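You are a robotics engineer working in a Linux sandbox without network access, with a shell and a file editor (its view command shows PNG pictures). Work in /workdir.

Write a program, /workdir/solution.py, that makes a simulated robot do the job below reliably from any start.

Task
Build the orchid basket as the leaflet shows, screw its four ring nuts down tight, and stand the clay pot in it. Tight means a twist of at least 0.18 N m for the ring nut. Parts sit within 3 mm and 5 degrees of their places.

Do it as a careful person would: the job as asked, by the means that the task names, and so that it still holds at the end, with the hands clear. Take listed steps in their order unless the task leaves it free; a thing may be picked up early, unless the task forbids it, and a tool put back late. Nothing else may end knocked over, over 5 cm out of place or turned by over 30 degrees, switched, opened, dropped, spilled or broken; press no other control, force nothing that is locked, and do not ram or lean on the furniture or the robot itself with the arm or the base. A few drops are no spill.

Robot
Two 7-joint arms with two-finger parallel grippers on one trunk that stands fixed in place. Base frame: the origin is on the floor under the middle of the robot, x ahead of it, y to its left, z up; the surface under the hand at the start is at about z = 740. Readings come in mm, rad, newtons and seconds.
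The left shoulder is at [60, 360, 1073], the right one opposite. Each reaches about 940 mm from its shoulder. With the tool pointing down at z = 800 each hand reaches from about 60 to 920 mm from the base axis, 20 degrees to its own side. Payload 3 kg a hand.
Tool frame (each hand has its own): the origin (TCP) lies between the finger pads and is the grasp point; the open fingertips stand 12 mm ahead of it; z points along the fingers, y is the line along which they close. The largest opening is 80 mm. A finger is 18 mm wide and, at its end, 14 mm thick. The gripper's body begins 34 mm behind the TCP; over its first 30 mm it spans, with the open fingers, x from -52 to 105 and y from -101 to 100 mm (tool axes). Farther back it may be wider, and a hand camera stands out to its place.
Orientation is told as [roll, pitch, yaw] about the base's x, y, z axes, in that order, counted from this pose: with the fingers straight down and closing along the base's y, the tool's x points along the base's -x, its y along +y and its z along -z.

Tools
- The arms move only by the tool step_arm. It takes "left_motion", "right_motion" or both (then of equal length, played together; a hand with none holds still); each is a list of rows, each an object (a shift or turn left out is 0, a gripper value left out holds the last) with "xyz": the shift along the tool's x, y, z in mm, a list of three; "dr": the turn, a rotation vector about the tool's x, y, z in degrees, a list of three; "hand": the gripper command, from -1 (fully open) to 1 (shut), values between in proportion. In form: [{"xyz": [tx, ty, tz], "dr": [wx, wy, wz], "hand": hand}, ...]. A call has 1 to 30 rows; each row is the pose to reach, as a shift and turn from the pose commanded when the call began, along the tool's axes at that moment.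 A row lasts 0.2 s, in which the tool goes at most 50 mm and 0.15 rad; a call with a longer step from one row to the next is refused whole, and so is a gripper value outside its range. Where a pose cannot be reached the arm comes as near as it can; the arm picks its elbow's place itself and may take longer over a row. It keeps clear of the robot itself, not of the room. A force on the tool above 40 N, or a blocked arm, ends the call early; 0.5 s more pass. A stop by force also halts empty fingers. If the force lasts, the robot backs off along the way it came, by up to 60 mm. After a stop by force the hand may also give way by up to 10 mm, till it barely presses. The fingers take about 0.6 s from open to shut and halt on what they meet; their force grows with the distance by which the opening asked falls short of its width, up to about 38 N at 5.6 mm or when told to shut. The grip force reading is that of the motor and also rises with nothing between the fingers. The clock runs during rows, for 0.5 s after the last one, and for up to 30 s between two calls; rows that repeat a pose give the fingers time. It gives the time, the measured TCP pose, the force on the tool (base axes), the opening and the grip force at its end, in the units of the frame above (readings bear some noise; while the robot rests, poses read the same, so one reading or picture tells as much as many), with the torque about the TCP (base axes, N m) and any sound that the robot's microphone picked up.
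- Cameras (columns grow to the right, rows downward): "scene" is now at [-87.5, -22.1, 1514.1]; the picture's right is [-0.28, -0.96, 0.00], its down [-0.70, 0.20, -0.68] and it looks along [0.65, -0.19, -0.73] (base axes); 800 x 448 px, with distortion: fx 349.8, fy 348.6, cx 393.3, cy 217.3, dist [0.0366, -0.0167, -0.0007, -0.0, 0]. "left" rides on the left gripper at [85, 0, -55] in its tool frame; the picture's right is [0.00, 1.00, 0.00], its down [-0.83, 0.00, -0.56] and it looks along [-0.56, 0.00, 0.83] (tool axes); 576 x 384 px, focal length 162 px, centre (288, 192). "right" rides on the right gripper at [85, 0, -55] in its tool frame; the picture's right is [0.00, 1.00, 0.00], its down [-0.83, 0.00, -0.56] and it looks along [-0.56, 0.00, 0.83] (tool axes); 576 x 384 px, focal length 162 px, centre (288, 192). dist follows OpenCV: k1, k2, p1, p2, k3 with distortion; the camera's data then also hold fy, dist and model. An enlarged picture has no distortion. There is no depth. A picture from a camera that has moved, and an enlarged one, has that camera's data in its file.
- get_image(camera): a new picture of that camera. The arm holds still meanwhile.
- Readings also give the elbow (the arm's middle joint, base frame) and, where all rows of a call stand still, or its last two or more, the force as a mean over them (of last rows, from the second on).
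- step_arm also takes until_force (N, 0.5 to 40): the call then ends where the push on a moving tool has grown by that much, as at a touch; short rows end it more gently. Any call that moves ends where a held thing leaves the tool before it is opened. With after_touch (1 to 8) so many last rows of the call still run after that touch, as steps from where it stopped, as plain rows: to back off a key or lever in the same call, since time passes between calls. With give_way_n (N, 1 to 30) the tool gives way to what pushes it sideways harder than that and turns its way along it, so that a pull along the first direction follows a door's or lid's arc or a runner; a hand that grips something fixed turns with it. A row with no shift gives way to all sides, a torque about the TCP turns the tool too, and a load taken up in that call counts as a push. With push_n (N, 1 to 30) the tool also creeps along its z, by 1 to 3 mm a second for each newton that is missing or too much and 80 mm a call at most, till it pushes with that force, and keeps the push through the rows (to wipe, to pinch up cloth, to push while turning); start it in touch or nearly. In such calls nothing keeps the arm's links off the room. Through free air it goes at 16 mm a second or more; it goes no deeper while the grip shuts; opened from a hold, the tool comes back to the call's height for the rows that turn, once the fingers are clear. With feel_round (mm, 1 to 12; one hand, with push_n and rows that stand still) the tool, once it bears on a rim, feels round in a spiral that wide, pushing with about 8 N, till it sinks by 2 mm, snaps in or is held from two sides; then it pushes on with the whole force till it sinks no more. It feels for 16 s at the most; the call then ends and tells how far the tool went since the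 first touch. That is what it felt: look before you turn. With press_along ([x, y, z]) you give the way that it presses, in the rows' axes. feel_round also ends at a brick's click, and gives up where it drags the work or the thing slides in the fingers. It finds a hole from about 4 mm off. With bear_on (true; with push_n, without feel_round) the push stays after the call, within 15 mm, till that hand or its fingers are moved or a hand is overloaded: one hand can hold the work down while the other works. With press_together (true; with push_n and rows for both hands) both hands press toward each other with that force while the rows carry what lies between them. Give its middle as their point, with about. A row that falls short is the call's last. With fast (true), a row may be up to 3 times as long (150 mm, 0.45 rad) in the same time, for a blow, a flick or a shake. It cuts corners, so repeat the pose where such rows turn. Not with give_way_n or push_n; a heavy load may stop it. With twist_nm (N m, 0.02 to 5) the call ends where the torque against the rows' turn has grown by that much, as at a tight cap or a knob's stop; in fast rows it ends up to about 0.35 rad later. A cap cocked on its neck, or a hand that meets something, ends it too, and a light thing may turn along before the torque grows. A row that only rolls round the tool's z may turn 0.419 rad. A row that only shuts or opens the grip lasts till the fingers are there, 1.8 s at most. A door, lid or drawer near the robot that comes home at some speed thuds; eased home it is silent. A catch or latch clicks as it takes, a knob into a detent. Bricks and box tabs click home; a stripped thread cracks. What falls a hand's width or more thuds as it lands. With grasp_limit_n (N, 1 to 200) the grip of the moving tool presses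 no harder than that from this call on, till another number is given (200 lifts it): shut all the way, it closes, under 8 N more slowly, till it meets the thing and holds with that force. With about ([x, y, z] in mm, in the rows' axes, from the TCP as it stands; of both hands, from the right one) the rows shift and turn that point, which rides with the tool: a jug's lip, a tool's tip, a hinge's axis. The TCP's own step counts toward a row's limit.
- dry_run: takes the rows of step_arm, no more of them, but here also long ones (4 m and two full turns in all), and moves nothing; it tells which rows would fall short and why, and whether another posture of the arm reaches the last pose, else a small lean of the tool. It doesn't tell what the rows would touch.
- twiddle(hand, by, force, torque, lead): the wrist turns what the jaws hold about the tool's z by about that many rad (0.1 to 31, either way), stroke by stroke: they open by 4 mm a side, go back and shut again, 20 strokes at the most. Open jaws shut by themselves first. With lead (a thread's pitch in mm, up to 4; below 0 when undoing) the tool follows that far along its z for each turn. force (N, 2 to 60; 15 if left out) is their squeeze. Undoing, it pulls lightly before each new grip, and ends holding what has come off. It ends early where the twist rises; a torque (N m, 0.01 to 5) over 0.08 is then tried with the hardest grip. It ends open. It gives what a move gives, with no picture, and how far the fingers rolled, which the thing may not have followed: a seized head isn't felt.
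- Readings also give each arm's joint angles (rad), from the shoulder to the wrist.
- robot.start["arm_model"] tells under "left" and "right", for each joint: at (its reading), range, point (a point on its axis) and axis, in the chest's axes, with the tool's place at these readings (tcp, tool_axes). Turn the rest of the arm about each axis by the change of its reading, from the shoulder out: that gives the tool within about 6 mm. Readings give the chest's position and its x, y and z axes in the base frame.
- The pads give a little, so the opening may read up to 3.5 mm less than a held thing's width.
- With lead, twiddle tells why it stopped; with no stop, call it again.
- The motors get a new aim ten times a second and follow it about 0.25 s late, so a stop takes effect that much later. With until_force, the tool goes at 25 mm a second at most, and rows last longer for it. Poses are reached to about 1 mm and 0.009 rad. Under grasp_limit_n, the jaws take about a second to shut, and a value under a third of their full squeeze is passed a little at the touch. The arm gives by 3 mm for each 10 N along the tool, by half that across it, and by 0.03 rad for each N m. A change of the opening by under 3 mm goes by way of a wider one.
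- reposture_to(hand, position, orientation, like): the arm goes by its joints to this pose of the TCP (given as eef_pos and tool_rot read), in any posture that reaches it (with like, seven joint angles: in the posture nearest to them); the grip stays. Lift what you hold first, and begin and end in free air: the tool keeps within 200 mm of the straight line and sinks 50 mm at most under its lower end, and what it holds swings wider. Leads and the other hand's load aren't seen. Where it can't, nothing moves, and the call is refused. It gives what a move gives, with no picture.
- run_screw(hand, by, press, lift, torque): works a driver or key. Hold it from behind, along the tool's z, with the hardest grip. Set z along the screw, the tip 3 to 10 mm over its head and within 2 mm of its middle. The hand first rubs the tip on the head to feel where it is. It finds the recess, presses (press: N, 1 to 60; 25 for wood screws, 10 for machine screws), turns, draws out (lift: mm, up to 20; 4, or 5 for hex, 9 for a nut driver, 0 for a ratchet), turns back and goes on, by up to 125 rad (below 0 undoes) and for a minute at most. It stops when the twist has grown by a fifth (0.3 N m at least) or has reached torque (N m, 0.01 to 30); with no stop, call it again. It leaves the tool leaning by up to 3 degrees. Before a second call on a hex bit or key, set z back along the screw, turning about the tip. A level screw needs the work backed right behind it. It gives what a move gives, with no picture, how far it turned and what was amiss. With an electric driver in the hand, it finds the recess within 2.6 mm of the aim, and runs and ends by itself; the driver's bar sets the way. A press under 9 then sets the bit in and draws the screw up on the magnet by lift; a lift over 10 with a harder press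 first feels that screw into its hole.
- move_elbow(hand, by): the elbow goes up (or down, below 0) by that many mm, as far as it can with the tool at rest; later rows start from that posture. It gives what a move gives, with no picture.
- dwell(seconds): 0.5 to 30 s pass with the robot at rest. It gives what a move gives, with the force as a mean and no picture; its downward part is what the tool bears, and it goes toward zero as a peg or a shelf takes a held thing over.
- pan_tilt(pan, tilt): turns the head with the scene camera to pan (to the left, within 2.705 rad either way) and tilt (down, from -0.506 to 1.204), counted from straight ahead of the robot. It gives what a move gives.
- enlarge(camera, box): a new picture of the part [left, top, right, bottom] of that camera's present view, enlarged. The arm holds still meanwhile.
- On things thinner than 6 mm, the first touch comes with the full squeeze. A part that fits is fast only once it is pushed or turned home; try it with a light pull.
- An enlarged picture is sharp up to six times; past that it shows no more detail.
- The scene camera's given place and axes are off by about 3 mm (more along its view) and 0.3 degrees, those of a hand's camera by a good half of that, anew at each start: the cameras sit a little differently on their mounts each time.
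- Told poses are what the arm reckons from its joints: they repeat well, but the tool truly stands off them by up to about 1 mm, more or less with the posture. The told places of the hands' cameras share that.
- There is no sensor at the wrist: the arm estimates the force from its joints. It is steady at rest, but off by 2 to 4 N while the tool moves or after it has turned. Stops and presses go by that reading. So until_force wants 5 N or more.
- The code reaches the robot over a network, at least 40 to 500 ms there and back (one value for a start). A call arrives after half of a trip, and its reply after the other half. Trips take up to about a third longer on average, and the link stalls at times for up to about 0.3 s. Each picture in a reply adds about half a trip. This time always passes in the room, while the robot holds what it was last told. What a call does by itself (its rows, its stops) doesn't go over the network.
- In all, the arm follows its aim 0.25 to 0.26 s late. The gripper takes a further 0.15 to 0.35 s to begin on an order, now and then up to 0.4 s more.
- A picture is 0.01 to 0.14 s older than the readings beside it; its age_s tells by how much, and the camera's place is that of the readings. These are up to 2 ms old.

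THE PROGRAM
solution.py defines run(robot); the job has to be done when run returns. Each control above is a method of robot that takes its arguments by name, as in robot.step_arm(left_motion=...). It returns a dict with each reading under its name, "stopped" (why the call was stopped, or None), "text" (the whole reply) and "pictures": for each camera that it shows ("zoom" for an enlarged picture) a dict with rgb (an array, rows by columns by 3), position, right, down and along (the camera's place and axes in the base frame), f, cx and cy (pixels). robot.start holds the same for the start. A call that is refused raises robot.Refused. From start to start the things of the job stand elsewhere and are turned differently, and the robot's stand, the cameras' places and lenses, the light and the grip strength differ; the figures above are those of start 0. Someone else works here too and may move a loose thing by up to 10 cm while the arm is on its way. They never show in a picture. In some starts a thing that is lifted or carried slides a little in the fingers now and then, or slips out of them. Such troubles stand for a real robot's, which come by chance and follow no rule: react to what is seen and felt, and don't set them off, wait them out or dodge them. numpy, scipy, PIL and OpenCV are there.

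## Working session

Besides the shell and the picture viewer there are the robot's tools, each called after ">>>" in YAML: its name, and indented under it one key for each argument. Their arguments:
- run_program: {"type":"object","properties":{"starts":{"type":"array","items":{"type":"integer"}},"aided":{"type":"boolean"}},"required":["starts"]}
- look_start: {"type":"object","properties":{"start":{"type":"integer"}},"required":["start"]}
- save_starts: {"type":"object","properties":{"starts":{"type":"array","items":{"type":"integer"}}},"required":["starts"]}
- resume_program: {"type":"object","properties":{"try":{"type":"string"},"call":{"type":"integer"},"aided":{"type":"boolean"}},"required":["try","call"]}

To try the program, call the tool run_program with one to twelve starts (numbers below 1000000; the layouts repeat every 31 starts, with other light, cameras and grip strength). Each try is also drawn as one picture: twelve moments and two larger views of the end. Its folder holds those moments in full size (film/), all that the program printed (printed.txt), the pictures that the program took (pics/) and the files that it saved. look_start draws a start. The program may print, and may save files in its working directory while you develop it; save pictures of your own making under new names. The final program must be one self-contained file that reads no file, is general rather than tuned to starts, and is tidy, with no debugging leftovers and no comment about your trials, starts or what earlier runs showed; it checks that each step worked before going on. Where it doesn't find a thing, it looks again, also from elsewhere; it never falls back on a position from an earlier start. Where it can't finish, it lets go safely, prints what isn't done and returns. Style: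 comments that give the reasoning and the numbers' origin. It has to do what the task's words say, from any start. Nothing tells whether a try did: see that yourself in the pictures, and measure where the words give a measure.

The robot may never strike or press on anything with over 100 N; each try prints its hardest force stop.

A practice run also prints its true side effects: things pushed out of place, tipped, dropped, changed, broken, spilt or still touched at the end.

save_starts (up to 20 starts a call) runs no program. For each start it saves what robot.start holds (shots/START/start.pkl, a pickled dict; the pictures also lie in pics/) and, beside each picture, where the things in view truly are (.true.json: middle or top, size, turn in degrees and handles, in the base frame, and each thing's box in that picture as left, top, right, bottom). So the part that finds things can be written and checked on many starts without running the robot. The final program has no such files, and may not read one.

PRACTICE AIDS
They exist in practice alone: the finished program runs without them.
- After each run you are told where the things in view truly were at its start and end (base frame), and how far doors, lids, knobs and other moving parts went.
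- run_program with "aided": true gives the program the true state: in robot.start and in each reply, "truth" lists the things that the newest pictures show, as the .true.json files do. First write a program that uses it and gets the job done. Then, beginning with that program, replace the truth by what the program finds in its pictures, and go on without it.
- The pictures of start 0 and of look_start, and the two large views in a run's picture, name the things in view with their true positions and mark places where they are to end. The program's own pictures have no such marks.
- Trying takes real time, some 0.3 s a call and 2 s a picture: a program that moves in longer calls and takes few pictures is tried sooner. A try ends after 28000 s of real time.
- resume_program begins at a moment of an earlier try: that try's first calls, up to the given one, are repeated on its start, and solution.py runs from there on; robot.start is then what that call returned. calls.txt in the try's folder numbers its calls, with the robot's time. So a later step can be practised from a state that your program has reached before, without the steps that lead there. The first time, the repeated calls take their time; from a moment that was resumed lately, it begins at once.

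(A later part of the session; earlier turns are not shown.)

```bash
cd /workdir/dev; wc -l src/*.py; cat src/00_head.py src/30_arm.py
```

```text
    87 src/00_head.py
   283 src/10_fit.py
    53 src/15_boxes.py
   403 src/20_survey.py
   318 src/30_arm.py
   136 src/35_grasps.py
   298 src/40_plan.py
   272 src/50_hands.py
   456 src/60_job.py
  2306 total
"""Build the orchid basket: ten slats on four rods, four ring nuts, the clay pot.

The hand cameras survey the table, and every part is found by fitting the edges of
its known shape to a picture.  The basket floor is first carried to a place that
both arms reach.  Each part is then looked at again just before it is picked up,
and measured in the hand, in one picture with the rods, just before it is put on.

Lengths are in mm and angles in rad.  A pose is a 4 x 4 matrix.
"""
import copy
import functools
import itertools
import math

import cv2
import numpy as np
from scipy import ndimage
from scipy.spatial.transform import Rotation

# ---------------------------------------------------------------- the kit's sizes
TABLE = 740.0               # height of the work surface, from the task
SLAT = np.array([80.0, 9.0, 8.0])   # half sizes of a slat, and of a floor runner
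PITCH = 66.0                # rods and slat holes lie this far from the middle
FLOOR_TOP = 24.0            # runner (16) and boards (8)
ROD_TOP = 105.0             # rod tips over the table
STACK_TOP = 96.0            # runner and five layers of 16: where the nuts seat
NUT_HEIGHT, RING_AT = 42.0, 25.5    # a nut, and its ring's middle over its base
RING, WIRE, FOOT = 12.8, 2.9, 9.85  # radii of a nut's ring, its wire and its base
POT_HEIGHT, POT_RADIUS = 90.0, 50.0
# The leaflet's order, bottom to top.  Dark slats lie along the floor boards.
LAYERS = ('dark', 'pale', 'dark', 'pale', 'dark')
RODS = PITCH * np.array([[1, 1, 0], [1, -1, 0], [-1, -1, 0], [-1, 1, 0]])
UP = np.array([0.0, 0.0, 1.0])


class Trouble(Exception):
    """A step did not work; the caller looks again and has another go."""


class NoPath(Trouble):
    """An arm cannot get to where it is wanted."""


# ---------------------------------------------------------------- poses
def pose(xyz=(0, 0, 0), turn=(0, 0, 0)):
    """The pose of a shift and a rotation vector."""
    matrix = np.eye(4)
    matrix[:3, :3] = Rotation.from_rotvec(turn).as_matrix()
    matrix[:3, 3] = xyz
    return matrix


def flat(x, y, z, yaw):
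    """The pose of something that stands upright."""
    return pose((x, y, z), (0, 0, yaw))


def apply(matrix, points):
    return np.asarray(points, float) @ matrix[:3, :3].T + matrix[:3, 3]


def inverse(matrix):
    return np.linalg.inv(matrix)


def yaw_of(matrix):
    return math.atan2(matrix[1, 0], matrix[0, 0])


def turn_of(matrix):
    return Rotation.from_matrix(matrix[:3, :3]).as_rotvec()


def wrap(angle, period=2 * math.pi):
    return (angle + period / 2) % period - period / 2


def gap(a, b):
    """The level distance between two poses."""
    return math.hypot(*(a[:2, 3] - b[:2, 3]))


def is_near(a, b, mm, rad):
    error = inverse(a) @ b
    return np.linalg.norm(error[:3, 3]) < mm and np.linalg.norm(turn_of(error)) < rad


# ---------------------------------------------------------------- the arms
# The tool with its fingers straight down, closing along y; its camera is then on the
# robot's side and looks outward.
DOWN = np.diag([-1.0, 1.0, -1.0, 1.0])
ROW_MM, ROW_RAD, ROLL_RAD = 45.0, 0.145, 0.4    # just within a row's limits
HOVER = TABLE + 150     # the TCP's height for looking and travelling, over rods and pot
TOUCH = 8.0         # N; the force reading itself wanders by 4 N while the tool moves
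# Openings that tell of a part in the fingers: slats are 16 by 18 mm, rods and rings 6,
# a ring on edge 31, the pot's wall 5.
GRIPPED = {'dark': (13, 21), 'pale': (13, 21), 'nut': (3, 34), 'pot': (2.5, 12), 'floor': (3, 9)}
# What rides on the hand beside the gripper, in the tool frame: a small box, the
# camera, its bracket, and the flange with its bump.
HAND_FITTINGS = [(pose((-41, 0, -62)), (13, 18, 20)), (pose((93, 0, -65.5)), (19, 15, 18.5)),
                 (pose((55, 0, -82), (0, -0.38, 0)), (30, 12, 7)),
                 (pose((0, 0, -140)), (45, 45, 30)), (pose((0, 0, -135)), (25, 93, 25))]


@functools.lru_cache(maxsize=None)
def hand_solids(opening):
    """The hand in the tool frame.  All but the fingers is grown by 4 mm, so that it
    keeps further off than they must."""
    body, *fingers = [(pose(middle), half) for middle, half in hand_boxes(opening)]
    return fingers + grown([body] + HAND_FITTINGS, 4)


def tool_at(x, y, z, yaw):
    return flat(x, y, z, yaw) @ DOWN


def raised(frame, height):
    return pose(height * UP) @ frame


def at_height(frame, z):
    return raised(frame, z - frame[2, 3])


def between(start, goal, spin=None):
    """Poses from start to goal, a row apart.  spin: how far to turn about the vertical
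    on the way, which may be the long way round."""
    spin = wrap(yaw_of(goal) - yaw_of(start)) if spin is None else spin
    shift = goal[:3, 3] - start[:3, 3]
    lean = turn_of(inverse(start) @ pose(turn=-spin * UP) @ goal)
    count = math.ceil(max(np.linalg.norm(shift) / ROW_MM,
                          (abs(spin) + np.linalg.norm(lean)) / ROW_RAD, 1e-6))
    shares = np.arange(1, count + 1)[:, None] / count
    poses = np.tile(np.eye(4), (count, 1, 1))
    poses[:, :3, :3] = Rotation.from_rotvec(shares * spin * UP).as_matrix() @ start[:3, :3] \
        @ Rotation.from_rotvec(shares * lean).as_matrix()
    poses[:, :3, 3] = start[:3, 3] + shares * shift
    return list(poses)


def from_above(tool, z=HOVER):
    """The pose at a height over another one, and the way down from there."""
    return at_height(tool, z), between(at_height(tool, z), tool)


def rolls(start, angle):
    """Poses that only turn the tool about its own axis, which may be further apart."""
    count = math.ceil(abs(angle) / ROLL_RAD)
    return [start @ pose(turn=UP * angle * (k + 1) / count) for k in range(count)]


class Linkage:
    """An arm's joints, from the model that the robot gives."""

    def __init__(self, start, side):
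        model = start['arm_model'][side]
        chest = pose(start['chest position'])
        chest[:3, :3] = np.array(start['chest axes']).T
        self.zero, self.limits = np.array(model['at']), np.array(model['range'])
        self.points = apply(chest, model['point'])
        self.axes = np.array(model['axis']) @ chest[:3, :3].T
        self.axes /= np.linalg.norm(self.axes, axis=1, keepdims=True)
        self.tool = pose(model['tcp'])
        self.tool[:3, :3] = np.array(model['tool_axes']).T
        self.tool = chest @ self.tool
        self.shoulder = self.points[0]
        self.sense = np.sign(self.axes[0, 2])   # the left arm mirrors the right one

    def chain(self, joints):
        """The tool's pose, and each joint's point and axis."""
        turns = Rotation.from_rotvec(self.axes * (joints - self.zero)[:, None]).as_matrix()
        frame, points, axes = np.eye(4), np.empty((7, 3)), np.empty((7, 3))
        for k, turn in enumerate(turns):
            points[k] = frame[:3, :3] @ self.points[k] + frame[:3, 3]
            axes[k] = frame[:3, :3] @ self.axes[k]
            frame[:3, :3] = frame[:3, :3] @ turn
            frame[:3, 3] = points[k] - frame[:3, :3] @ self.points[k]
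        return frame @ self.tool, points, axes

    def step(self, joints, goal):
        """The posture at a pose close by.  The robot gets there by the least motion of
        its joints, and so does this.  None at the end of the reach or of a joint."""
        for _ in range(8):
            tool, points, axes = self.chain(joints)
            error = np.append((goal - tool)[:3, 3] / 1000, turn_of(goal @ inverse(tool)))
            if np.abs(error[:3]).max() < 1e-3 and np.abs(error[3:]).max() < 5e-3:
                free = (joints > self.limits[:, 0] + 0.15) & (joints < self.limits[:, 1] - 0.15)
                # The elbow is straight at 0.47, the wrist at 0; there the arm loses its way.
                return joints if free.all() and joints[3] > 0.75 and joints[5] > 0.15 else None
            rates = np.vstack([np.cross(axes, tool[:3, 3] - points).T / 1000, axes.T])
            change = rates.T @ np.linalg.solve(rates @ rates.T + 1e-5 * np.eye(6), error)
            joints = joints + change * min(1, 0.4 / np.abs(change).max())
        return None

    def follow(self, joints, poses):
        """The postures along a path, or None if it cannot be followed."""
        postures = []
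        for goal in poses:
            joints = self.step(joints, goal)
            if joints is None:
                return None
            postures.append(joints)
        return postures

    def spans(self, tool):
        """A quick test of the reach.  The wrist lies 207 mm behind the TCP and 88 mm off
        the tool's axis; it may be 710 mm from the shoulder, and must pass it at 270."""
        behind = tool[:3, 3] - 207 * tool[:3, 2] - self.shoulder
        x, y, z = behind @ tool[:3, :3]
        return math.hypot(math.hypot(x, y) - 88, z) < 710 and abs(self.roll(tool)) < 2.55 \
            and math.hypot(math.hypot(*behind[:2]) - 88, max(behind[2], 0)) > 270

    def bearing(self, point):
        return math.atan2(point[1] - self.shoulder[1], point[0] - self.shoulder[0])

    def easy_yaw(self, point):
        """The yaw of the tool over a point that has the last joint in mid range."""
        return self.bearing(point) - self.sense * self.limits[6].mean()

    def roll(self, tool):
        """About how far from mid range the last joint is at a pose."""
        return wrap(self.easy_yaw(tool[:3, 3]) - yaw_of(tool @ DOWN))

    def upright(self, tool, swing=0.0):
        """The posture at a pose with the elbow over the arm, or swung to its left."""
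        joints = np.array([0, 0.5, 0, 1.7, 0, 0.95, self.limits[6].mean()])
        joints[[0, 2, 6]] += self.sense * np.array(
            [self.bearing(tool[:3, 3]) + swing, -swing, self.roll(tool)])
        postures = self.follow(joints, between(self.chain(joints)[0], tool)[::-3][::-1])
        return postures[-1] if postures else None

    def solids(self, joints):
        """Boxes round the elbow, the forearm (it bulges inward) and the wrist's two joints."""
        _, points, axes = self.chain(joints)
        forearm, inward, down = self.sense * axes[4:]

        def box(middle, along, across, half):
            frame = pose(middle)
            frame[:3, :3] = np.column_stack([along, across, np.cross(along, across)])
            return frame, half
        return [box(points[3], forearm, axes[3], (65, 111, 65)),
                box(points[4] - 150 * forearm + 37 * inward, forearm, inward, (150, 93, 55)),
                box(points[5] + 37 * inward, down, inward, (48, 93, 48)),
                box(points[6] - 92 * down, down, inward, (95, 50, 50))]


class Arm:
    """One arm: its readings, the pose last asked of it, and its plain moves."""

    def __init__(self, robot, side):
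        self.robot, self.side = robot, side
        self.linkage = Linkage(robot.start, side)
        self.read(robot.start)
        self.aim = self.tool.copy()
        self.camera_error = None            # in the tool frame, once it is measured
        self.part, self.held = None, None   # what it holds, and its pose in the tool frame

    def read(self, reply):
        def value(name):
            return np.array(reply[f'{self.side}_{name}'])
        self.tool = pose(value('eef_pos'))
        self.tool[:3, :3] = Rotation.from_euler('xyz', value('tool_rot')).as_matrix() @ DOWN[:3, :3]
        self.joints, self.opening = value('joint angles'), float(value('opening'))
        self.force, self.torque = value('ft_force'), value('ft_torque')

    def load(self):
        return Part(self.part.kind, self.held).solids() if self.part else []

    def solids(self):
        return placed(self.tool, hand_solids(self.opening)) + self.linkage.solids(self.joints)

    def rows(self, poses):
        moves = [inverse(self.aim) @ goal for goal in poses]
        return [{'xyz': move[:3, 3].tolist(), 'dr': np.degrees(turn_of(move)).tolist()}
                for move in moves]

    def play(self, rows, **options):
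        """Run rows, and tell why they were stopped, if they were."""
        reply = self.robot.step_arm(**{self.side + '_motion': rows}, **options)
        self.read(reply)
        return reply['stopped']

    def is_at(self, goal, mm, rad):
        return is_near(goal, self.tool, mm, rad)

    def run(self, poses, opening=None):
        """Follow a path through free air."""
        for first in range(0, len(poses), 30):
            part = poses[first:first + 30]
            rows = self.rows(part)
            if opening is not None:
                rows[0]['hand'] = 1 - opening / 40
            stopped = self.play(rows)
            # Rows count from the pose last asked for; where the tool is not there,
            # that pose is no longer known and the measured one stands in for it.
            self.aim = part[-1] if not stopped and self.is_at(part[-1], 2, 0.015) else self.tool
            if stopped or not self.is_at(part[-1], 12, 0.06):
                raise Trouble(f'the {self.side} arm did not arrive ({stopped})')

    def move(self, goal, opening=None):
        self.run(between(self.aim, goal), opening)

    def settle(self):
        """Take out the millimetre or so by which the tool stands off its aim."""
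        goal, self.aim = self.aim, self.tool
        self.move(goal)

    def creep(self, goal, force):
        """Go straight and slowly to goal; True if the force ended the move before."""
        start, poses = self.aim, between(self.aim, goal)
        stopped = self.play(self.rows(poses), until_force=force)
        self.aim = goal.copy()
        if stopped:     # the aim then lies on the line, as far along as the tool got
            way = (goal - start)[:3, 3]
            share = (self.tool - start)[:3, 3] @ way / (way @ way + 1e-9)
            self.aim[:3, 3] = start[:3, 3] + share * way
        if not self.is_at(self.aim, 3, 0.02):
            self.aim = self.tool
        return bool(stopped)

    def feel(self, goal, force=TOUCH):
        """Go to goal; True if the tool met something before.  The joints' friction can
        pass for a touch, so only a second stop at the same place counts as one."""
        last = None
        for _ in range(5):
            if not self.creep(goal, force):
                return not self.is_at(goal, 4, 0.05)
            if last is not None and self.is_at(last, 1.2, 0.05):
                break
            last = self.tool
        return True

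    def strain(self, poses, openings=()):
        """Aim at poses while something may hold the tool back, as the arm is a spring.
        openings: (row, width) for rows in which the fingers move."""
        rows = self.rows(poses)
        for row, opening in openings:
            rows[row]['hand'] = 1 - opening / 40
        stopped = self.play(rows)
        self.aim = self.tool if stopped else poses[-1]
        if stopped:
            raise Trouble(f'the {self.side} arm was stopped ({stopped})')

    def roll(self, angle):
        self.strain(rolls(self.aim, angle))

    def ratchet(self, opening, back, angle):
        """Open the fingers, roll back, shut them and roll on."""
        way_back = [self.aim] + rolls(self.aim, -back)
        self.strain(way_back + way_back[-1:] + rolls(way_back[-1], angle),
                    [(0, opening), (len(way_back), 0)])

    def bear_down(self, force):
        """Aim deeper till the tool pushes with this force; 3 mm add about 7 N."""
        for _ in range(12):
            if self.force[2] > force:
                return
            self.strain([raised(self.aim, -3 if self.force[2] < force - 6 else -1.5)])
        raise Trouble(f'the {self.side} hand has nothing to bear on')

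    def grip(self, opening, force=200):
        """Open the fingers to a width; 0 shuts them, with full force unless told less."""
        self.play([{'hand': 1 - opening / 40}], grasp_limit_n=force)

    def holds(self):
        """Whether the opening is that of the part which it has taken."""
        least, most = GRIPPED[self.part.sort()] if self.part else (0, 0)
        return least < self.opening < most

    def reposture(self, joints):
        """Swing the elbow, in steps so small that the tool hardly leaves its place.
        Tells whether the joints came to where they were wanted."""
        orientation = Rotation.from_matrix((self.aim @ DOWN)[:3, :3]).as_euler('xyz').tolist()
        count = math.ceil(np.abs(joints - self.joints).max() / 0.35)
        for like in np.linspace(self.joints, joints, count + 1)[1:]:
            reply = self.robot.reposture_to(hand=self.side, position=self.aim[:3, 3].tolist(),
                                            orientation=orientation, like=like.tolist())
            self.read(reply)
            if reply['stopped']:
                self.aim = self.tool
                raise Trouble(f'the {self.side} elbow did not swing ({reply["stopped"]})')
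        return np.abs(joints - self.joints).max() < 0.2

    def picture(self, box):
        picture = self.robot.enlarge(camera=self.side, box=box)['pictures']['zoom']
        view = View(picture, [(self.tool, hand_boxes(self.opening))])
        if self.camera_error is not None:
            view.eye -= self.tool[:3, :3] @ self.camera_error
        if self.part:
            view.screens.append((self.tool @ self.held, SHAPES[self.part.kind].boxes))
        return view

    def look_at(self, points, margin=6):
        """A picture enlarged to these points (camera data as in the task)."""
        x, y, z = (apply(inverse(self.tool), points) - (85, 0, -55)).T
        depth = np.maximum(0.829 * z - 0.559 * x, 10)
        pixels = (288, 192) + 162 * np.column_stack([y, -0.829 * x - 0.559 * z]) / depth[:, None]
        low = np.clip(pixels.min(0) - margin, 0, (576, 335))    # lower down is the gripper
        high = np.clip(pixels.max(0) + margin, 0, (576, 335))
        height = 2 * math.ceil(min(max((high - low)[0] / 1.5, (high - low)[1], 64), 384) / 2)
        size = np.array([height * 3 // 2, height])
        corner = np.clip((low + high - size) / 2, 0, (576, 384) - size).astype(int)
        return self.picture([*corner.tolist(), *(corner + size).tolist()])
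```

```bash
cd /workdir/dev; cat src/50_hands.py
```

```text
# ---------------------------------------------------------------- handling parts
# How far a part is searched for round the place where it was last seen, along and
# about its own axes: on the table, in the hand, and if it has slid in the hand.
ON_TABLE = {'dark': (14, 9, 0, 0, 0, 0.09), 'pale': (14, 9, 0, 0, 0, 0.09),
            'nut': (7, 7, 0, 0, 0, 0.25), 'pot': (14, 14, 0, 0, 0, 0), 'floor': (12, 12, 0, 0, 0, 0.09)}
IN_HAND = {'dark': (12, 1.5, 4, 0.01, 0.12, 0.015), 'pale': (12, 1.5, 4, 0.01, 0.12, 0.015),
           'nut': (4, 1.5, 4, 0, 0, 0.02), 'pot': (6, 6, 4, 0.12, 0.12, 0)}
SLID = {'dark': (12, 1.5, 5, 0.01, 0.14, 0.015), 'pale': (12, 1.5, 5, 0.01, 0.14, 0.015),
        'nut': (6, 1.5, 5, 0, 0.16, 0.02), 'pot': (12, 12, 5, 0.2, 0.14, 0)}


class Hands:
    """The two arms at work: to survey the table, and to take, set down and fetch parts."""

    def __init__(self, robot):
        self.arms = [Arm(robot, side) for side in ('right', 'left')]
        self.scene = Scene()
        self.planner = Planner(self.scene, self.arms)
        self.surveys = 0
        self.handled = False    # whether anything was touched yet, and so may have fallen

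    def follow(self, arm, route):
        """Run a route; False if it had to be left.  With the upper arm plumb the robot
        may keep its posture when asked for another, and would then swing its elbow off
        the planned way.  One row further on it can be asked again."""
        for posture, leg in route:
            on_plan = posture is None or arm.reposture(posture)
            arm.run(leg if on_plan else leg[:1], None if arm.part else 80)
            if arm.part and not arm.holds():
                raise Trouble(f'the {arm.part.kind} part slipped out of the fingers')
            if not on_plan:
                return False
        return True

    def go(self, arm, options):
        """Travel to the first of some (goal, poses that must be possible from there)
        to which there is a clear path, and give its number."""
        for number, (goal, then) in enumerate(options):
            for _ in range(4):
                route = self.planner.route(arm, goal, then)
                if route is None:
                    break
                if self.follow(arm, route):
                    return number
        raise NoPath(f'the {arm.side} arm has no clear path')

    def park(self, arm):
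        place = PARKED[arm.side]
        if np.linalg.norm((arm.aim - place)[:3, 3]) > 5:
            self.go(arm, [(place @ pose(turn=turn * UP), ()) for turn in (0, -0.8, 0.8, -1.6, 1.6)])

    def travel(self, arm, options):
        """As go, once the other arm is out of the way."""
        for other in self.arms:
            if other is not arm:
                self.park(other)
        return self.go(arm, options)

    def survey(self):
        """Look over the table from about 380 mm up, near and far with each hand.  If a
        part is not seen, it may be hidden or in a glare: look from other places too."""
        views = []
        for _ in range(3):
            dx, dy = ((0, 0), (-45, 70), (30, -45), (-20, -30), (10, 40))[self.surveys % 5]
            self.surveys += 1
            for arm, y in zip(self.arms, (-260, 130)):
                for x, z, pitch in ((545, 1072, 0.3), (725, 1095, 0)):
                    self.travel(arm, [(pose((x + dx - back, y + dy, z), (0, pitch, 0)) @ DOWN, ())
                                      for back in (0, 50, 100)])
                    views.append(arm.picture([132, 27, 444, 235]))
            self.scene.survey(views, self.handled)
            if self.scene.complete():
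                return
        if self.scene.basket is None:
            raise Trouble('the basket floor is not to be seen')

    def find_again(self, view, part):
        """Fit a part on the table anew; False if it is not where it was."""
        if part.kind == 'nut':
            frame, quality = fit_nut(view, part.frame, 9)
        else:
            frame, quality = fit(view, SHAPES[part.kind], part.frame, ON_TABLE[part.sort()])
        # A slat's long edges fit even if it has slid along; its holes don't.
        if quality < GOOD_FIT or part.kind in LAYERS and not Sighting(view).holes_up(frame):
            return False
        part.frame = frame
        return True

    def look_round(self, arm, part):
        """Measure a part and its neighbours from close by: things may have been moved."""
        view = arm.look_at(apply(part.frame, corners((0, 0, 10), (95, 95, 15))))
        if part.kind != 'floor':
            view = self.scene.screened(view)
        if not self.find_again(view, part):
            raise Trouble(f'the {part.kind} part is not where it was')
        for other in self.scene.parts:
            if other is not part and other.in_sight(view) > 0.6:
                self.find_again(view, other)

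    def find_held(self, arm, view):
        """Measure how the part sits in the fingers, where it may have slid."""
        bare = copy.copy(view)
        bare.screens = view.screens[:1]
        kind, sight = arm.part.kind, Sighting(bare)

        def attempt(slide, span):
            guess = arm.tool @ slide @ arm.held
            if kind not in LAYERS:
                return fit(bare, SHAPES[kind], guess, span)
            # The boards beneath a slat can pass for its ends, so its holes have to place it.
            frame, quality = fit(bare, SLAT_TOP, guess, span)
            return frame, quality - 0.18 * (not sight.holes_up(frame))
        frame, quality = attempt(pose(), IN_HAND[kind])
        if quality < GOOD_FIT + 0.1:    # it slides down, and turns about the line of the grip
            slides = itertools.product((0, -22, 22) if kind in LAYERS else (0,), (0, 8, 16), (0, -0.24, 0.24))
            wider = max((attempt(pose((along, 0, down), (0, tilt, 0)), SLID[kind])
                         for along, down, tilt in slides), key=lambda r: r[1])
            if wider[1] > quality + 0.08:
                frame, quality = wider
        if quality < GOOD_FIT:
            raise Trouble(f'the {kind} part is not seen in the hand')
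        if kind in LAYERS:
            frame, _ = fit(bare, SLAT_OVER_WOOD, frame, (2, 1, 2, 0.01, 0.03, 0.01))
        arm.held = inverse(arm.tool) @ frame

    def reach(self, move):
        """Bring the fingers down to a move's part.  False if a close look shows that the
        move has to be planned anew."""
        arm, part, planned = move.arm, move.part, move.tool()
        hover, then = from_above(planned)
        if move.is_drag():
            then += between(planned, move.spot @ move.grasp.tool)
        try:
            self.travel(arm, [(hover, then)])
        except NoPath:
            self.planner.dead_ends.append(planned)
            return False
        before = part.frame
        self.look_round(arm, part)
        if move.is_drag():
            move.spot = move.spot @ inverse(before) @ part.frame
        if np.linalg.norm(turn_of(inverse(planned) @ move.tool())) > 0.2 \
                or clearance(move.solids(), self.planner.obstacles(part)) < -0.5:
            return False
        arm.move(at_height(move.tool(), HOVER - 15), move.grasp.opening)
        arm.settle()
        self.handled = True
        goal = raised(move.tool(), 0 if move.grasp.opening else 6)
        if arm.feel(goal) and arm.tool[2, 3] > goal[2, 3] + 2:
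            self.planner.dead_ends.append(planned)
            raise Trouble(f'the hand met something on its way down to the {part.kind} part')
        return True

    def take(self, move):
        arm = move.arm
        arm.grip(0)
        arm.part, arm.held = move.part, inverse(move.grasp.hold)
        if not arm.holds():
            arm.part = None
            raise Trouble(f'the fingers did not close on the {move.part.kind} part')
        arm.move(at_height(arm.aim, HOVER))
        if not arm.holds():
            raise Trouble(f'the {move.part.kind} part slipped out of the fingers')

    def let_go(self, arm, opening):
        """Open the fingers no wider than there is room for, and rise."""
        arm.grip(opening)
        arm.part = None
        arm.move(at_height(arm.aim, max(HOVER, arm.aim[2, 3] + 45)))

    def set_down(self, arm, spots, opening):
        """Set the part in the hand down on the first of these spots that can be got to."""
        spot = spots[self.travel(arm, [from_above(spot @ inverse(arm.held)) for spot in spots])]
        tool = spot @ inverse(arm.held)
        arm.feel(raised(tool, -13))
        if not arm.holds() or arm.tool[2, 3] > tool[2, 3] + 10:
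            # Something lies there, or else the part hangs lower than it was thought to.
            self.scene.parts.append(Part(arm.part.kind, spot))
            arm.held = inverse(tool) @ raised(spot, -10)
            raise Trouble(f'the {arm.part.kind} part did not come down on the table')
        arm.part.frame = spot
        self.let_go(arm, opening)

    def press_along(self, move, steps):
        """Touch a part with the shut fingertips, and go on from there by these shifts."""
        arm = move.arm
        if not arm.feel(raised(move.tool(), -6)):
            raise Trouble(f'the fingertips did not meet the {move.part.kind} part')
        arm.aim = arm.tool
        arm.strain([pose(step) @ arm.aim for step in steps])
        arm.move(at_height(arm.aim, HOVER))

    def draw(self, move):
        """Draw a part along.  The arm yields by 3 to 5 mm to the 8 N that this takes."""
        pull = (move.spot - move.part.frame)[:3, 3]
        self.press_along(move, np.linspace(0 * pull, pull, math.ceil(np.linalg.norm(pull) / 7) + 1) - 3 * UP)
        move.part.frame = move.spot

    def roll_over(self, move):
        """Follow a slat's upper edge, 1.5 mm lower, on its arc past the point of balance."""
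        way = move.grasp.across * move.part.frame[:3, 1]
        arc = [18.3 * (way * math.sin(angle) + UP * math.cos(angle)) for angle in np.linspace(-0.2, 0.8, 9)]
        self.press_along(move, [at - arc[0] - 1.5 * UP for at in arc] + [30 * way - 4 * UP])

    def stand_up(self, arm):
        """Swing a fallen nut nearly upright, set the edge of its base down, and let go."""
        tilt = math.pi / 2 + SLUMP - SWING_FROM - SWING_TO
        tipped = pose((0, -FOOT, 0)) @ pose(turn=(tilt, 0, 0)) @ pose((0, FOOT, 0))
        arm.part.kind, arm.held = 'nut', arm.held @ LYING @ inverse(tipped)
        self.put_away(arm)

    def carry_out(self, move):
        """Do a move; False if it has to be planned anew."""
        if not self.reach(move):
            return False
        if move.is_drag():
            self.draw(move)
        elif not move.grasp.opening:
            self.roll_over(move)
        else:
            self.take(move)
            if move.spot is not None:
                self.set_down(move.arm, [move.spot], move.grasp.opening)
        return True

    def get_at(self, kind, arms):
        """Shift what has to be shifted till one of arms can do a direct move; gives that arm."""
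        for _ in range(10):
            move = self.planner.next_move(kind, arms)
            if move is None:
                break
            if self.carry_out(move) and move.spot is None:
                return move.arm
        raise Trouble(f'no {kind} part is to be had')

    def fetch(self, kind):
        """Get a part into the hand of an arm that can work at the basket; gives that arm.
        Fallen parts are righted last, when there is the most room."""
        if not self.scene.loose(kind) and self.scene.loose(FALLEN + kind):
            arm = self.get_at(FALLEN + kind, self.arms)
            if arm.part:
                self.stand_up(arm)
            self.survey()
        arms = [arm for arm in self.arms
                if 440 < gap(self.scene.basket, pose(arm.linkage.shoulder)) < 715] or self.arms
        return self.get_at(kind, arms)

    def put_away(self, arm):
        """Set down what an arm holds on a free spot, or else where it came from."""
        grasp = copy.copy(grasps_for(arm.part.kind)['other'][0])
        grasp.hold, grasp.opening = inverse(arm.held), round(arm.opening) + 12
        spots = self.planner.free_spots(Move(arm, arm.part, grasp), self.arms)
        self.set_down(arm, [*itertools.islice(spots, 12), arm.part.frame], grasp.opening)

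    def free_hands(self):
        """Set down whatever is held, and raise the hands."""
        for arm in self.arms:
            if arm.holds():
                arm.move(at_height(arm.aim, max(HOVER, arm.aim[2, 3])))
                self.put_away(arm)
            elif arm.tool[2, 3] < HOVER - 5:
                self.let_go(arm, min(max(arm.opening + 9, 20), 80))
            arm.part = None

    def unload(self):
        """The last resort: lower what is still held till it rests, and let it go there."""
        for arm in self.arms:
            if arm.holds():
                arm.feel(raised(arm.aim, TABLE + RESTING[arm.part.kind] - (arm.aim @ arm.held)[2, 3]))
                self.let_go(arm, arm.opening + 10)
```

```bash
cd /workdir/dev; cat src/60_job.py
```

```text
# ---------------------------------------------------------------- the job
# The arm's own torque reading wanders by more than the 0.18 N m asked for, so the
# fingers are the gauge.  A ring pries pads of 18 mm apart at their grip times their
# width, 0.29 N m at 16 N, and then by 0.3 mm for each degree more.
RING_GRIP, PRIED = 16, 1.2
# By its weight the basket holds still against 0.25 N m or so.  With the hand bearing
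# on the nut it holds 0.35 N m and more, so a nut that takes it along is tight too.
BEAR_DOWN = 19      # N
DRAGGED = 0.09      # a hand 2 mm off the rod only wags the basket by 0.04
# A nut that has found its rod lets the tip in by 2.3 to 3.3 mm.  It then stands 5.6 mm
# over its seat, and goes down by 1 mm a turn.
ENTERED = 1.8
FREE_RUN = 10.4 * math.pi
AT_RING = TABLE + STACK_TOP + 31    # the fingertips then clear its base at either end
STROKE = -1.75      # the wrist's roll at the start of a half turn
CLEAR_OF_RING = 44  # an opening that passes round a ring of 31 mm
PATIENCE = 14       # so many failed steps in a row end the job


class Job(Hands):
    """The steps of the leaflet.  Each one checks its result, or raises Trouble."""

    def __init__(self, robot):
        super().__init__(robot)
        self.refused = robot.Refused
        self.sited = False      # whether the basket was carried to its place
        self.slats_seen = 0     # how many slats were seen in their places
        self.turned = {}        # by rod: how far its nut was turned since it was started
        self.down = set()       # rods whose nuts are nearly down
        self.tight = set()      # rods whose nuts are tight
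        self.centred = False    # whether the pot was seen in its place
        self.pot_tries = 0      # how often it was set down anew
        self.upset = False      # whether a step has failed since the last survey

    def look_at_basket(self, arm, span=ON_TABLE['floor']):
        """Measure the basket's place in a picture that also shows what the hand holds."""
        scene = self.scene
        points = apply(scene.basket, corners(ROD_TOP / 2 * UP, (85, 85, ROD_TOP / 2)))
        if arm.part:
            points = np.vstack([points, apply(arm.tool @ arm.held, SHAPES[arm.part.kind].points())])
        view = arm.look_at(points)
        view.screens += [(raised(scene.basket, FLOOR_TOP), SHAPES['pot'].boxes)] * scene.potted
        frame, quality = fit(view, basket_shape(scene.slats), scene.basket, span)
        if quality < GOOD_FIT:
            raise Trouble('the basket is not where it was')
        scene.basket = frame
        return view

    def site_basket(self):
        """Clear a place that both arms reach, and carry the floor there by a rod."""
        planner = self.planner
        planner.target, blockers = planner.basket_spot()
        for _ in range(12):
            move = next(filter(None, (planner.shift(part, self.arms, depth=depth)
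                                      for depth in (0, 2) for part in blockers)), None)
            if move is None:
                break
            if self.carry_out(move) and move.grasp.opening and move.part in blockers:
                blockers.remove(move.part)
        if planner.in_way(grown(work_room(planner.target), -5)):
            raise Trouble('the place for the basket is not clear')
        floor = Part('floor', self.scene.basket)
        others = planner.obstacles(floor)
        for move in planner.moves(floor, 'other', self.arms, others):
            move.spot = planner.target
            if planner.reaches(move.arm, move.spot @ move.grasp.hold, others) and self.carry_out(move):
                self.scene.basket, planner.target = floor.frame, None
                self.sited = True
                return
        raise Trouble('the basket floor cannot be carried')

    def calibrate(self):
        """A camera sits some mm off its told place.  That shows as twice the shift
        between two sights of the basket with the hand turned half round."""
        arm = next(arm for arm in self.arms[::-1] if arm.camera_error is None)
        x, y, _ = middle = self.scene.basket[:3, 3]
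        sights = []
        for turn in (-math.pi / 2, math.pi / 2):
            self.travel(arm, [(tool_at(x, y, HOVER + 10, arm.linkage.easy_yaw(middle) + turn), ())])
            self.look_at_basket(arm, (14, 14, 9, 0, 0, 0.09))
            sights.append(self.scene.basket)
        true = np.append(np.mean(sights, 0)[:2, 3], TABLE)
        error = (sights[1][:3, 3] - true) @ arm.tool[:3, :3]
        self.scene.basket = flat(*true, yaw_of(self.scene.basket))
        if np.linalg.norm(error) > 14 or abs(wrap(yaw_of(sights[0]) - yaw_of(sights[1]))) > 0.03:
            raise Trouble('the basket moved between two looks')
        arm.camera_error = error

    def add_slat(self):
        scene = self.scene
        layer = len(scene.slats) // 2
        arm = self.fetch(LAYERS[layer])

        def seat(side, flip):
            return scene.basket @ slat_place(layer, side) @ flat(0, 0, 0, flip) @ inverse(arm.held)

        def between_rods(side, flip):
            """From here the camera sees all four rods beside the slat."""
            tool = seat(side, flip)
            lookout = at_height(tool, HOVER + 5)
            lookout[:2, 3] = scene.basket[:2, 3]
            return lookout, between(lookout, at_height(tool, HOVER)) + between(at_height(tool, HOVER), tool)
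        choices = [(side, flip) for side in (-1, 1) for flip in FLIPS if (layer, side) not in scene.slats]
        choices.sort(key=lambda choice: abs(arm.linkage.roll(seat(*choice))))
        choice = choices[self.travel(arm, [between_rods(*choice) for choice in choices])]
        for _ in range(3):
            self.find_held(arm, self.look_at_basket(arm))
            # Slid further than this, it would bring the camera or the hand down on a rod.
            if not -28 < arm.held[0, 3] < 1 or abs(arm.held[2, 0]) > 0.06:
                raise Trouble('the slat has slid in the fingers')
            goal = seat(*choice)
            on_tips = raised(goal, ROD_TOP - 16 * (layer + 1))
            arm.move(raised(on_tips, 25))
            arm.move(raised(on_tips, 7))
            arm.settle()
            # Lower than 39 mm a finger would meet the floor; the slat drops the rest.
            arm.feel(at_height(goal, max(goal[2, 3] - 1, TABLE + 39)))
            if arm.tool[2, 3] < on_tips[2, 3] - 6 or not arm.holds():
                break
            arm.move(at_height(arm.aim, HOVER + 5))
            arm.move(between_rods(*choice)[0])
        else:
            raise Trouble('the slat does not go on the rods')
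        scene.parts.remove(arm.part)
        scene.slats.append((layer, choice[0]))
        self.let_go(arm, 27)

    def travel_either(self, options):
        """Travel with the hand that is nearer to the basket, or else with the other one.
        options gives them for an arm.  Gives the arm and the option's number."""
        near, far = sorted(self.arms, key=lambda arm: gap(arm.aim, self.scene.basket))
        try:
            return near, self.travel(near, options(near))
        except NoPath:
            return far, self.travel(far, options(far))

    def looks_into_basket(self, height):
        """Pictures from over the basket's middle, each from another side."""
        x, y, _ = self.scene.basket[:3, 3]
        for turns in ((0, math.pi), (math.pi, 0.5, -0.5), (0.4, -0.4)):
            arm, _ = self.travel_either(lambda arm: [
                (tool_at(x, y, height, yaw_of(arm.aim @ DOWN) + turn), ()) for turn in turns])
            yield self.look_at_basket(arm)

    def press_slat(self):
        """Press on the last slat's place with the shut fingers, which frees it if it sticks
        on its rods.  Gives how far over that place they came to rest."""
        place = self.scene.basket @ slat_place(*self.scene.slats[-1])
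        tools = [place @ flat(0, 0, 0, flip) @ tool_at(-9, 0, SLAT[2] + 12, 0) for flip in FLIPS]
        arm, number = self.travel_either(lambda _: [from_above(tool) for tool in tools])
        arm.grip(0)
        arm.feel(raised(tools[number], -8), 15)
        height = arm.tool[2, 3] - tools[number][2, 3]
        arm.move(at_height(arm.aim, HOVER))
        return height

    def check_slat(self):
        """See that the last slat lies right down on its rods, or else feel for it."""
        scene = self.scene
        for view in self.looks_into_basket(HOVER + 5):
            place = scene.basket @ slat_place(*scene.slats[-1])
            frame, quality = fit(view, SLAT_OVER_WOOD, place, (0.7, 0.7, 5, 0, 0.04, 0))
            if quality > GOOD_FIT and abs(frame[2, 3] - place[2, 3]) < 3:
                break
        else:
            height = self.press_slat()
            if height < -5:
                scene.slats.pop()
                raise Trouble('the slat is not on its rods')
            if height > 3:
                raise Trouble('the slat sticks on its rods')
        self.slats_seen += 1

    def rod_tip(self, rod):
        return apply(self.scene.basket, RODS[rod] + ROD_TOP * UP)

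    def over_rod(self, arm, rod):
        """The hand over a rod at the start of a half turn, and the poses of that turn."""
        x, y, z = tip = self.rod_tip(rod)
        yaw = arm.linkage.easy_yaw(tip) - STROKE
        high, low = (tool_at(x, y, z + height, yaw) for height in (60, 20))
        return high, [low] + between(low, low @ pose(turn=math.pi * UP), -math.pi)

    def enter_rod(self, arm, rod):
        """Bring the nut in the hand down over a rod's tip; False if it stays on top."""
        self.look_at_basket(arm)
        view = arm.look_at(apply(arm.tool @ arm.held, SHAPES['nut'].points()), 30)
        self.find_held(arm, view)
        if arm.held[2, 3] > RING_AT + 9 or abs(arm.held[2, 0]) > 0.06:
            raise Trouble('the nut has slid in the fingers')
        # The camera sees the nut aslant, so an error in its height is one sideways too.
        # Touching the tip with the rim of its base gives the height to 0.3 mm.
        tip, nut = self.rod_tip(rod), arm.tool @ arm.held
        on_rim = flat(*tip, yaw_of(nut)) @ pose((0, 6.5, 0)) @ inverse(arm.held)
        arm.move(raised(on_rim, 6))
        if not arm.feel(raised(on_rim, -7), 6) or not arm.holds():
            return False
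        ray, error = nut[:3, 3] - view.eye, tip[2] - (arm.tool @ arm.held)[2, 3]
        arm.held[:3, 3] += ray * error / ray[2] @ nut[:3, :3] @ arm.held[:3, :3].T
        on_tip = flat(*tip, yaw_of(nut)) @ inverse(arm.held)
        arm.move(raised(arm.aim, 4))
        arm.move(raised(on_tip, 3))
        arm.settle()
        arm.feel(raised(on_tip, -8), 6)
        if arm.holds() and on_tip[2, 3] - arm.tool[2, 3] < ENTERED:
            arm.play([{}, {}], push_n=6, feel_round=4)
            arm.aim = arm.tool
        return arm.holds() and ENTERED < on_tip[2, 3] - arm.tool[2, 3] < 6

    def add_nut(self):
        """Set a nut on a rod and give it the half turn that keeps it there."""
        scene = self.scene
        arm = self.fetch('nut')
        if arm.opening > 8:
            raise Trouble('the nut is pinched on edge')
        rods = sorted(set(range(len(RODS))) - set(scene.nuts),
                      key=lambda rod: abs(gap(pose(self.rod_tip(rod)), pose(arm.linkage.shoulder)) - 550))
        rod = rods[self.travel(arm, [self.over_rod(arm, rod) for rod in rods])]
        for _ in range(3):
            if self.enter_rod(arm, rod):
                break
            if not arm.holds():
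                raise Trouble('the nut slipped out of the fingers')
            arm.move(self.over_rod(arm, rod)[0])
        else:
            raise Trouble('the nut does not go on the rod')
        arm.aim = arm.tool
        axis = pose((arm.tool @ arm.held)[:3, 3])
        arm.play(arm.rows([axis @ flat(0, 0, 0, -angle) @ inverse(axis) @ arm.aim
                           for angle in np.linspace(0, math.pi, 24)]), push_n=5)
        arm.aim = arm.tool
        scene.parts.remove(arm.part)
        scene.nuts.append(rod)
        self.turned[rod] = 0.0
        self.let_go(arm, CLEAR_OF_RING)

    def find_nut(self, rod):
        """Look at the nut on a rod from above; gives the arm that did, and the nut's pose."""
        arm, _ = self.travel_either(lambda arm: [self.over_rod(arm, rod)])
        for turn in (0, 0.8, 0.8):
            if turn:
                arm.roll(turn)
            self.look_at_basket(arm)
            place = pose(self.rod_tip(rod) - 5 * UP)
            view = arm.look_at(apply(place, corners(20 * UP, (25, 25, 30))))
            frame, quality = fit_nut(view, place, 2, 6)
            if quality > GOOD_FIT and gap(frame, place) < 3:
                return arm, frame
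        self.scene.nuts.remove(rod)
        self.down.discard(rod)
        raise Trouble('the nut is not on its rod')

    def reach_ring(self, rod):
        """Bring the open fingers down round the ring of a nut.  Gives the arm and the
        angle of its first stroke, which is less by as much as the ring is turned already."""
        arm, nut = self.find_nut(rod)
        high, _ = self.over_rod(arm, rod)
        ahead = (yaw_of(high @ DOWN) - yaw_of(nut) + 0.3) % math.pi - 0.3
        arm.move(high @ pose(turn=ahead * UP), CLEAR_OF_RING)
        arm.settle()
        if arm.feel(at_height(arm.aim, AT_RING)):
            raise Trouble('the hand met something on its way down to the nut')
        return arm, math.pi - ahead

    def basket_turn(self, arm, rod):
        """Measure how far the basket has turned along with the nut on a rod."""
        scene = self.scene
        view = arm.look_at(apply(scene.basket, corners(STACK_TOP * UP, (85, 85, 20))))
        before, shape, axis = scene.basket, basket_shape(scene.slats), pose(RODS[rod])
        best = (before, 0)
        for turn in np.arange(22) * -0.15:
            guess = before @ axis @ flat(0, 0, 0, turn) @ inverse(axis)
            best = max(best, fit(view, shape, guess, (9, 9, 0, 0, 0, 0.09)), key=lambda r: r[1])
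            if best[1] > GOOD_FIT + 0.1 or best[1] > GOOD_FIT - 0.05 and turn < -0.5:
                break
        if best[1] < GOOD_FIT - 0.1:    # from so close, many of its edges are dark on dark
            raise Trouble('the basket is not where it was')
        scene.basket = best[0]
        return wrap(yaw_of(before) - yaw_of(scene.basket) - 2) + 2

    def run_down(self):
        """Run a nut down in half turns, as far as it is sure to go freely."""
        rod = next(rod for rod in self.scene.nuts if rod not in self.down)
        arm, angle = self.reach_ring(rod)
        back = 0
        while self.turned[rod] < FREE_RUN - 0.5:
            angle = min(angle, FREE_RUN - self.turned[rod])
            self.turned[rod] += angle
            arm.ratchet(CLEAR_OF_RING, back, angle)
            if not 3 < arm.opening < 10:
                raise Trouble('the fingers did not close on the ring')
            if self.basket_turn(arm, rod) > DRAGGED:
                break
            back = angle = math.pi
        self.down.add(rod)
        self.let_go(arm, CLEAR_OF_RING)

    def turn_home(self, arm, rod, angle):
        """One stroke in small steps, bearing down on the nut.  True once the nut pries
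        the fingers apart or takes the basket along."""
        arm.grip(0, RING_GRIP)
        if not 3 < arm.opening < 10:
            raise Trouble('the fingers did not close on the ring')
        pried = min(arm.opening, 6) + PRIED
        count, dragged = math.ceil(angle / 0.2), 0.0
        for steps_left in range(count)[::-1]:
            arm.bear_down(BEAR_DOWN)
            arm.roll(angle / count)
            self.turned[rod] += angle / count
            if arm.opening > pried + 5:     # more than one step can pry them
                raise Trouble('the fingers lost the ring')
            if steps_left % 2 == 0 and arm.opening < pried:
                dragged += self.basket_turn(arm, rod)
            if arm.opening >= pried or dragged > DRAGGED:
                return True
        return False

    def tighten(self):
        """Screw a nut tight.  Going crosswise, the basket's slips cancel in part."""
        rod = next(rod for rod in (0, 2, 1, 3) if rod not in self.tight)
        arm, angle = self.reach_ring(rod)
        for _ in range(14):
            tight = self.turn_home(arm, rod, angle)
            arm.strain([at_height(arm.aim, arm.tool[2, 3])])
            arm.grip(CLEAR_OF_RING)
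            if tight:
                break
            arm.move(at_height(arm.aim, AT_RING))
            arm.roll(-math.pi)
            angle = math.pi
        else:
            raise Trouble('the nut does not come tight')
        arm.move(at_height(arm.aim, HOVER + 15), 80)
        self.basket_turn(arm, rod)
        if self.turned[rod] < FREE_RUN - 2 * math.pi:
            raise Trouble('the nut binds above its seat')
        self.tight.add(rod)

    def pot_seats(self, hold):
        """The tool's poses with the pot in its place and the fingers over a pale side,
        which is the lower one."""
        around = math.atan2(hold[1, 3], hold[0, 3])
        return [self.scene.basket @ flat(0, 0, FLOOR_TOP, side * math.pi / 2 - around) @ hold
                for side in (-1, 1)]

    def seat_pot(self, arm):
        scene = self.scene
        rise = STACK_TOP + NUT_HEIGHT + 20 - FLOOR_TOP      # the foot then clears the nuts
        side = self.travel(arm, [from_above(seat, seat[2, 3] + rise)
                                 for seat in self.pot_seats(inverse(arm.held))])
        self.find_held(arm, self.look_at_basket(arm))
        seat = self.pot_seats(inverse(arm.held))[side]
        arm.move(raised(seat, rise - 10))
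        arm.settle()
        arm.feel(raised(seat, -3))
        if arm.holds() and arm.tool[2, 3] > seat[2, 3] + 5:
            raise Trouble('the pot did not come down on the floor')
        scene.parts.remove(arm.part)
        scene.potted = True
        self.let_go(arm, 24)

    def add_pot(self):
        self.seat_pot(self.fetch('pot'))

    def centre_pot(self):
        """See that the pot stands in the middle, to 2 mm as the fit is good to 1 mm.  If it
        does not, take it up and set it down anew."""
        scene = self.scene
        for view in self.looks_into_basket(HOVER + 70):
            view.screens.pop()
            place = raised(scene.basket, FLOOR_TOP)
            frame, quality = fit(view, SHAPES['pot'], place, (12, 12, 0, 0, 0, 0))
            if quality > GOOD_FIT:
                break
        else:
            scene.potted = False
            raise Trouble('the pot is not in the basket')
        self.centred = gap(frame, place) < 2
        if self.centred:
            return
        self.pot_tries += 1
        choices = [(grasp, pose((frame - place)[:3, 3]) @ seat)
                   for grasp in (pot_grasp(0, flip) for flip in FLIPS) for seat in self.pot_seats(grasp.hold)]
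        arm, number = self.travel_either(lambda _: [from_above(tool, HOVER + 20) for _, tool in choices])
        grasp, tool = choices[number]
        arm.move(raised(tool, 30), grasp.opening)
        arm.settle()
        if arm.feel(tool):
            raise Trouble('the hand met something on its way down to the pot')
        self.take(Move(arm, Part('pot', tool @ inverse(grasp.hold)), grasp))
        scene.potted = False
        scene.parts.append(arm.part)
        self.seat_pot(arm)

    def recover(self):
        """After a failed step nothing is taken for granted."""
        self.free_hands()
        before = self.scene.basket
        self.survey()
        if self.sited and not self.scene.slats and gap(before, self.scene.basket) > 30:
            self.sited = False
        self.upset = False

    def next_step(self):
        scene = self.scene
        if self.upset:
            return self.recover
        if scene.basket is None:
            return self.survey
        if not self.sited:
            return self.site_basket
        if any(arm.camera_error is None for arm in self.arms):
            return self.calibrate
        if self.slats_seen < len(scene.slats):
            return self.check_slat
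        if len(scene.slats) < 2 * len(LAYERS):
            return self.add_slat
        if len(self.down) < len(scene.nuts):
            return self.run_down
        if len(scene.nuts) < len(RODS):
            return self.add_nut
        if len(self.tight) < len(RODS):
            return self.tighten
        if not scene.potted:
            return self.add_pot
        return None if self.centred or self.pot_tries > 4 else self.centre_pot

    def work(self):
        """Go on while there is progress: a failure uses up what four good steps earn."""
        patience = PATIENCE
        while patience > 0 and self.next_step():
            try:
                self.next_step()()
                patience = min(patience + 0.25, PATIENCE)
            except (Trouble, self.refused) as trouble:
                print('Trying again:', trouble)
                patience -= 1
                self.upset = True
        self.finish()

    def finish(self):
        """Let go, take the hands clear, and tell what is not done."""
        for step in (self.free_hands, self.unload, *(functools.partial(self.park, arm) for arm in self.arms)):
            try:
                step()
            except (Trouble, self.refused) as trouble:
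                print('While clearing away:', trouble)
        missing = {'slats to put on': 2 * len(LAYERS) - self.slats_seen,
                   'nuts to screw tight': len(RODS) - len(self.tight),
                   'pot to stand in the middle': 1 - self.centred}
        undone = [f'{count} {what}' for what, count in missing.items() if count]
        print('Not done: ' + ', '.join(undone) if undone else 'The basket is built.')


def run(robot):
    Job(robot).work()
```

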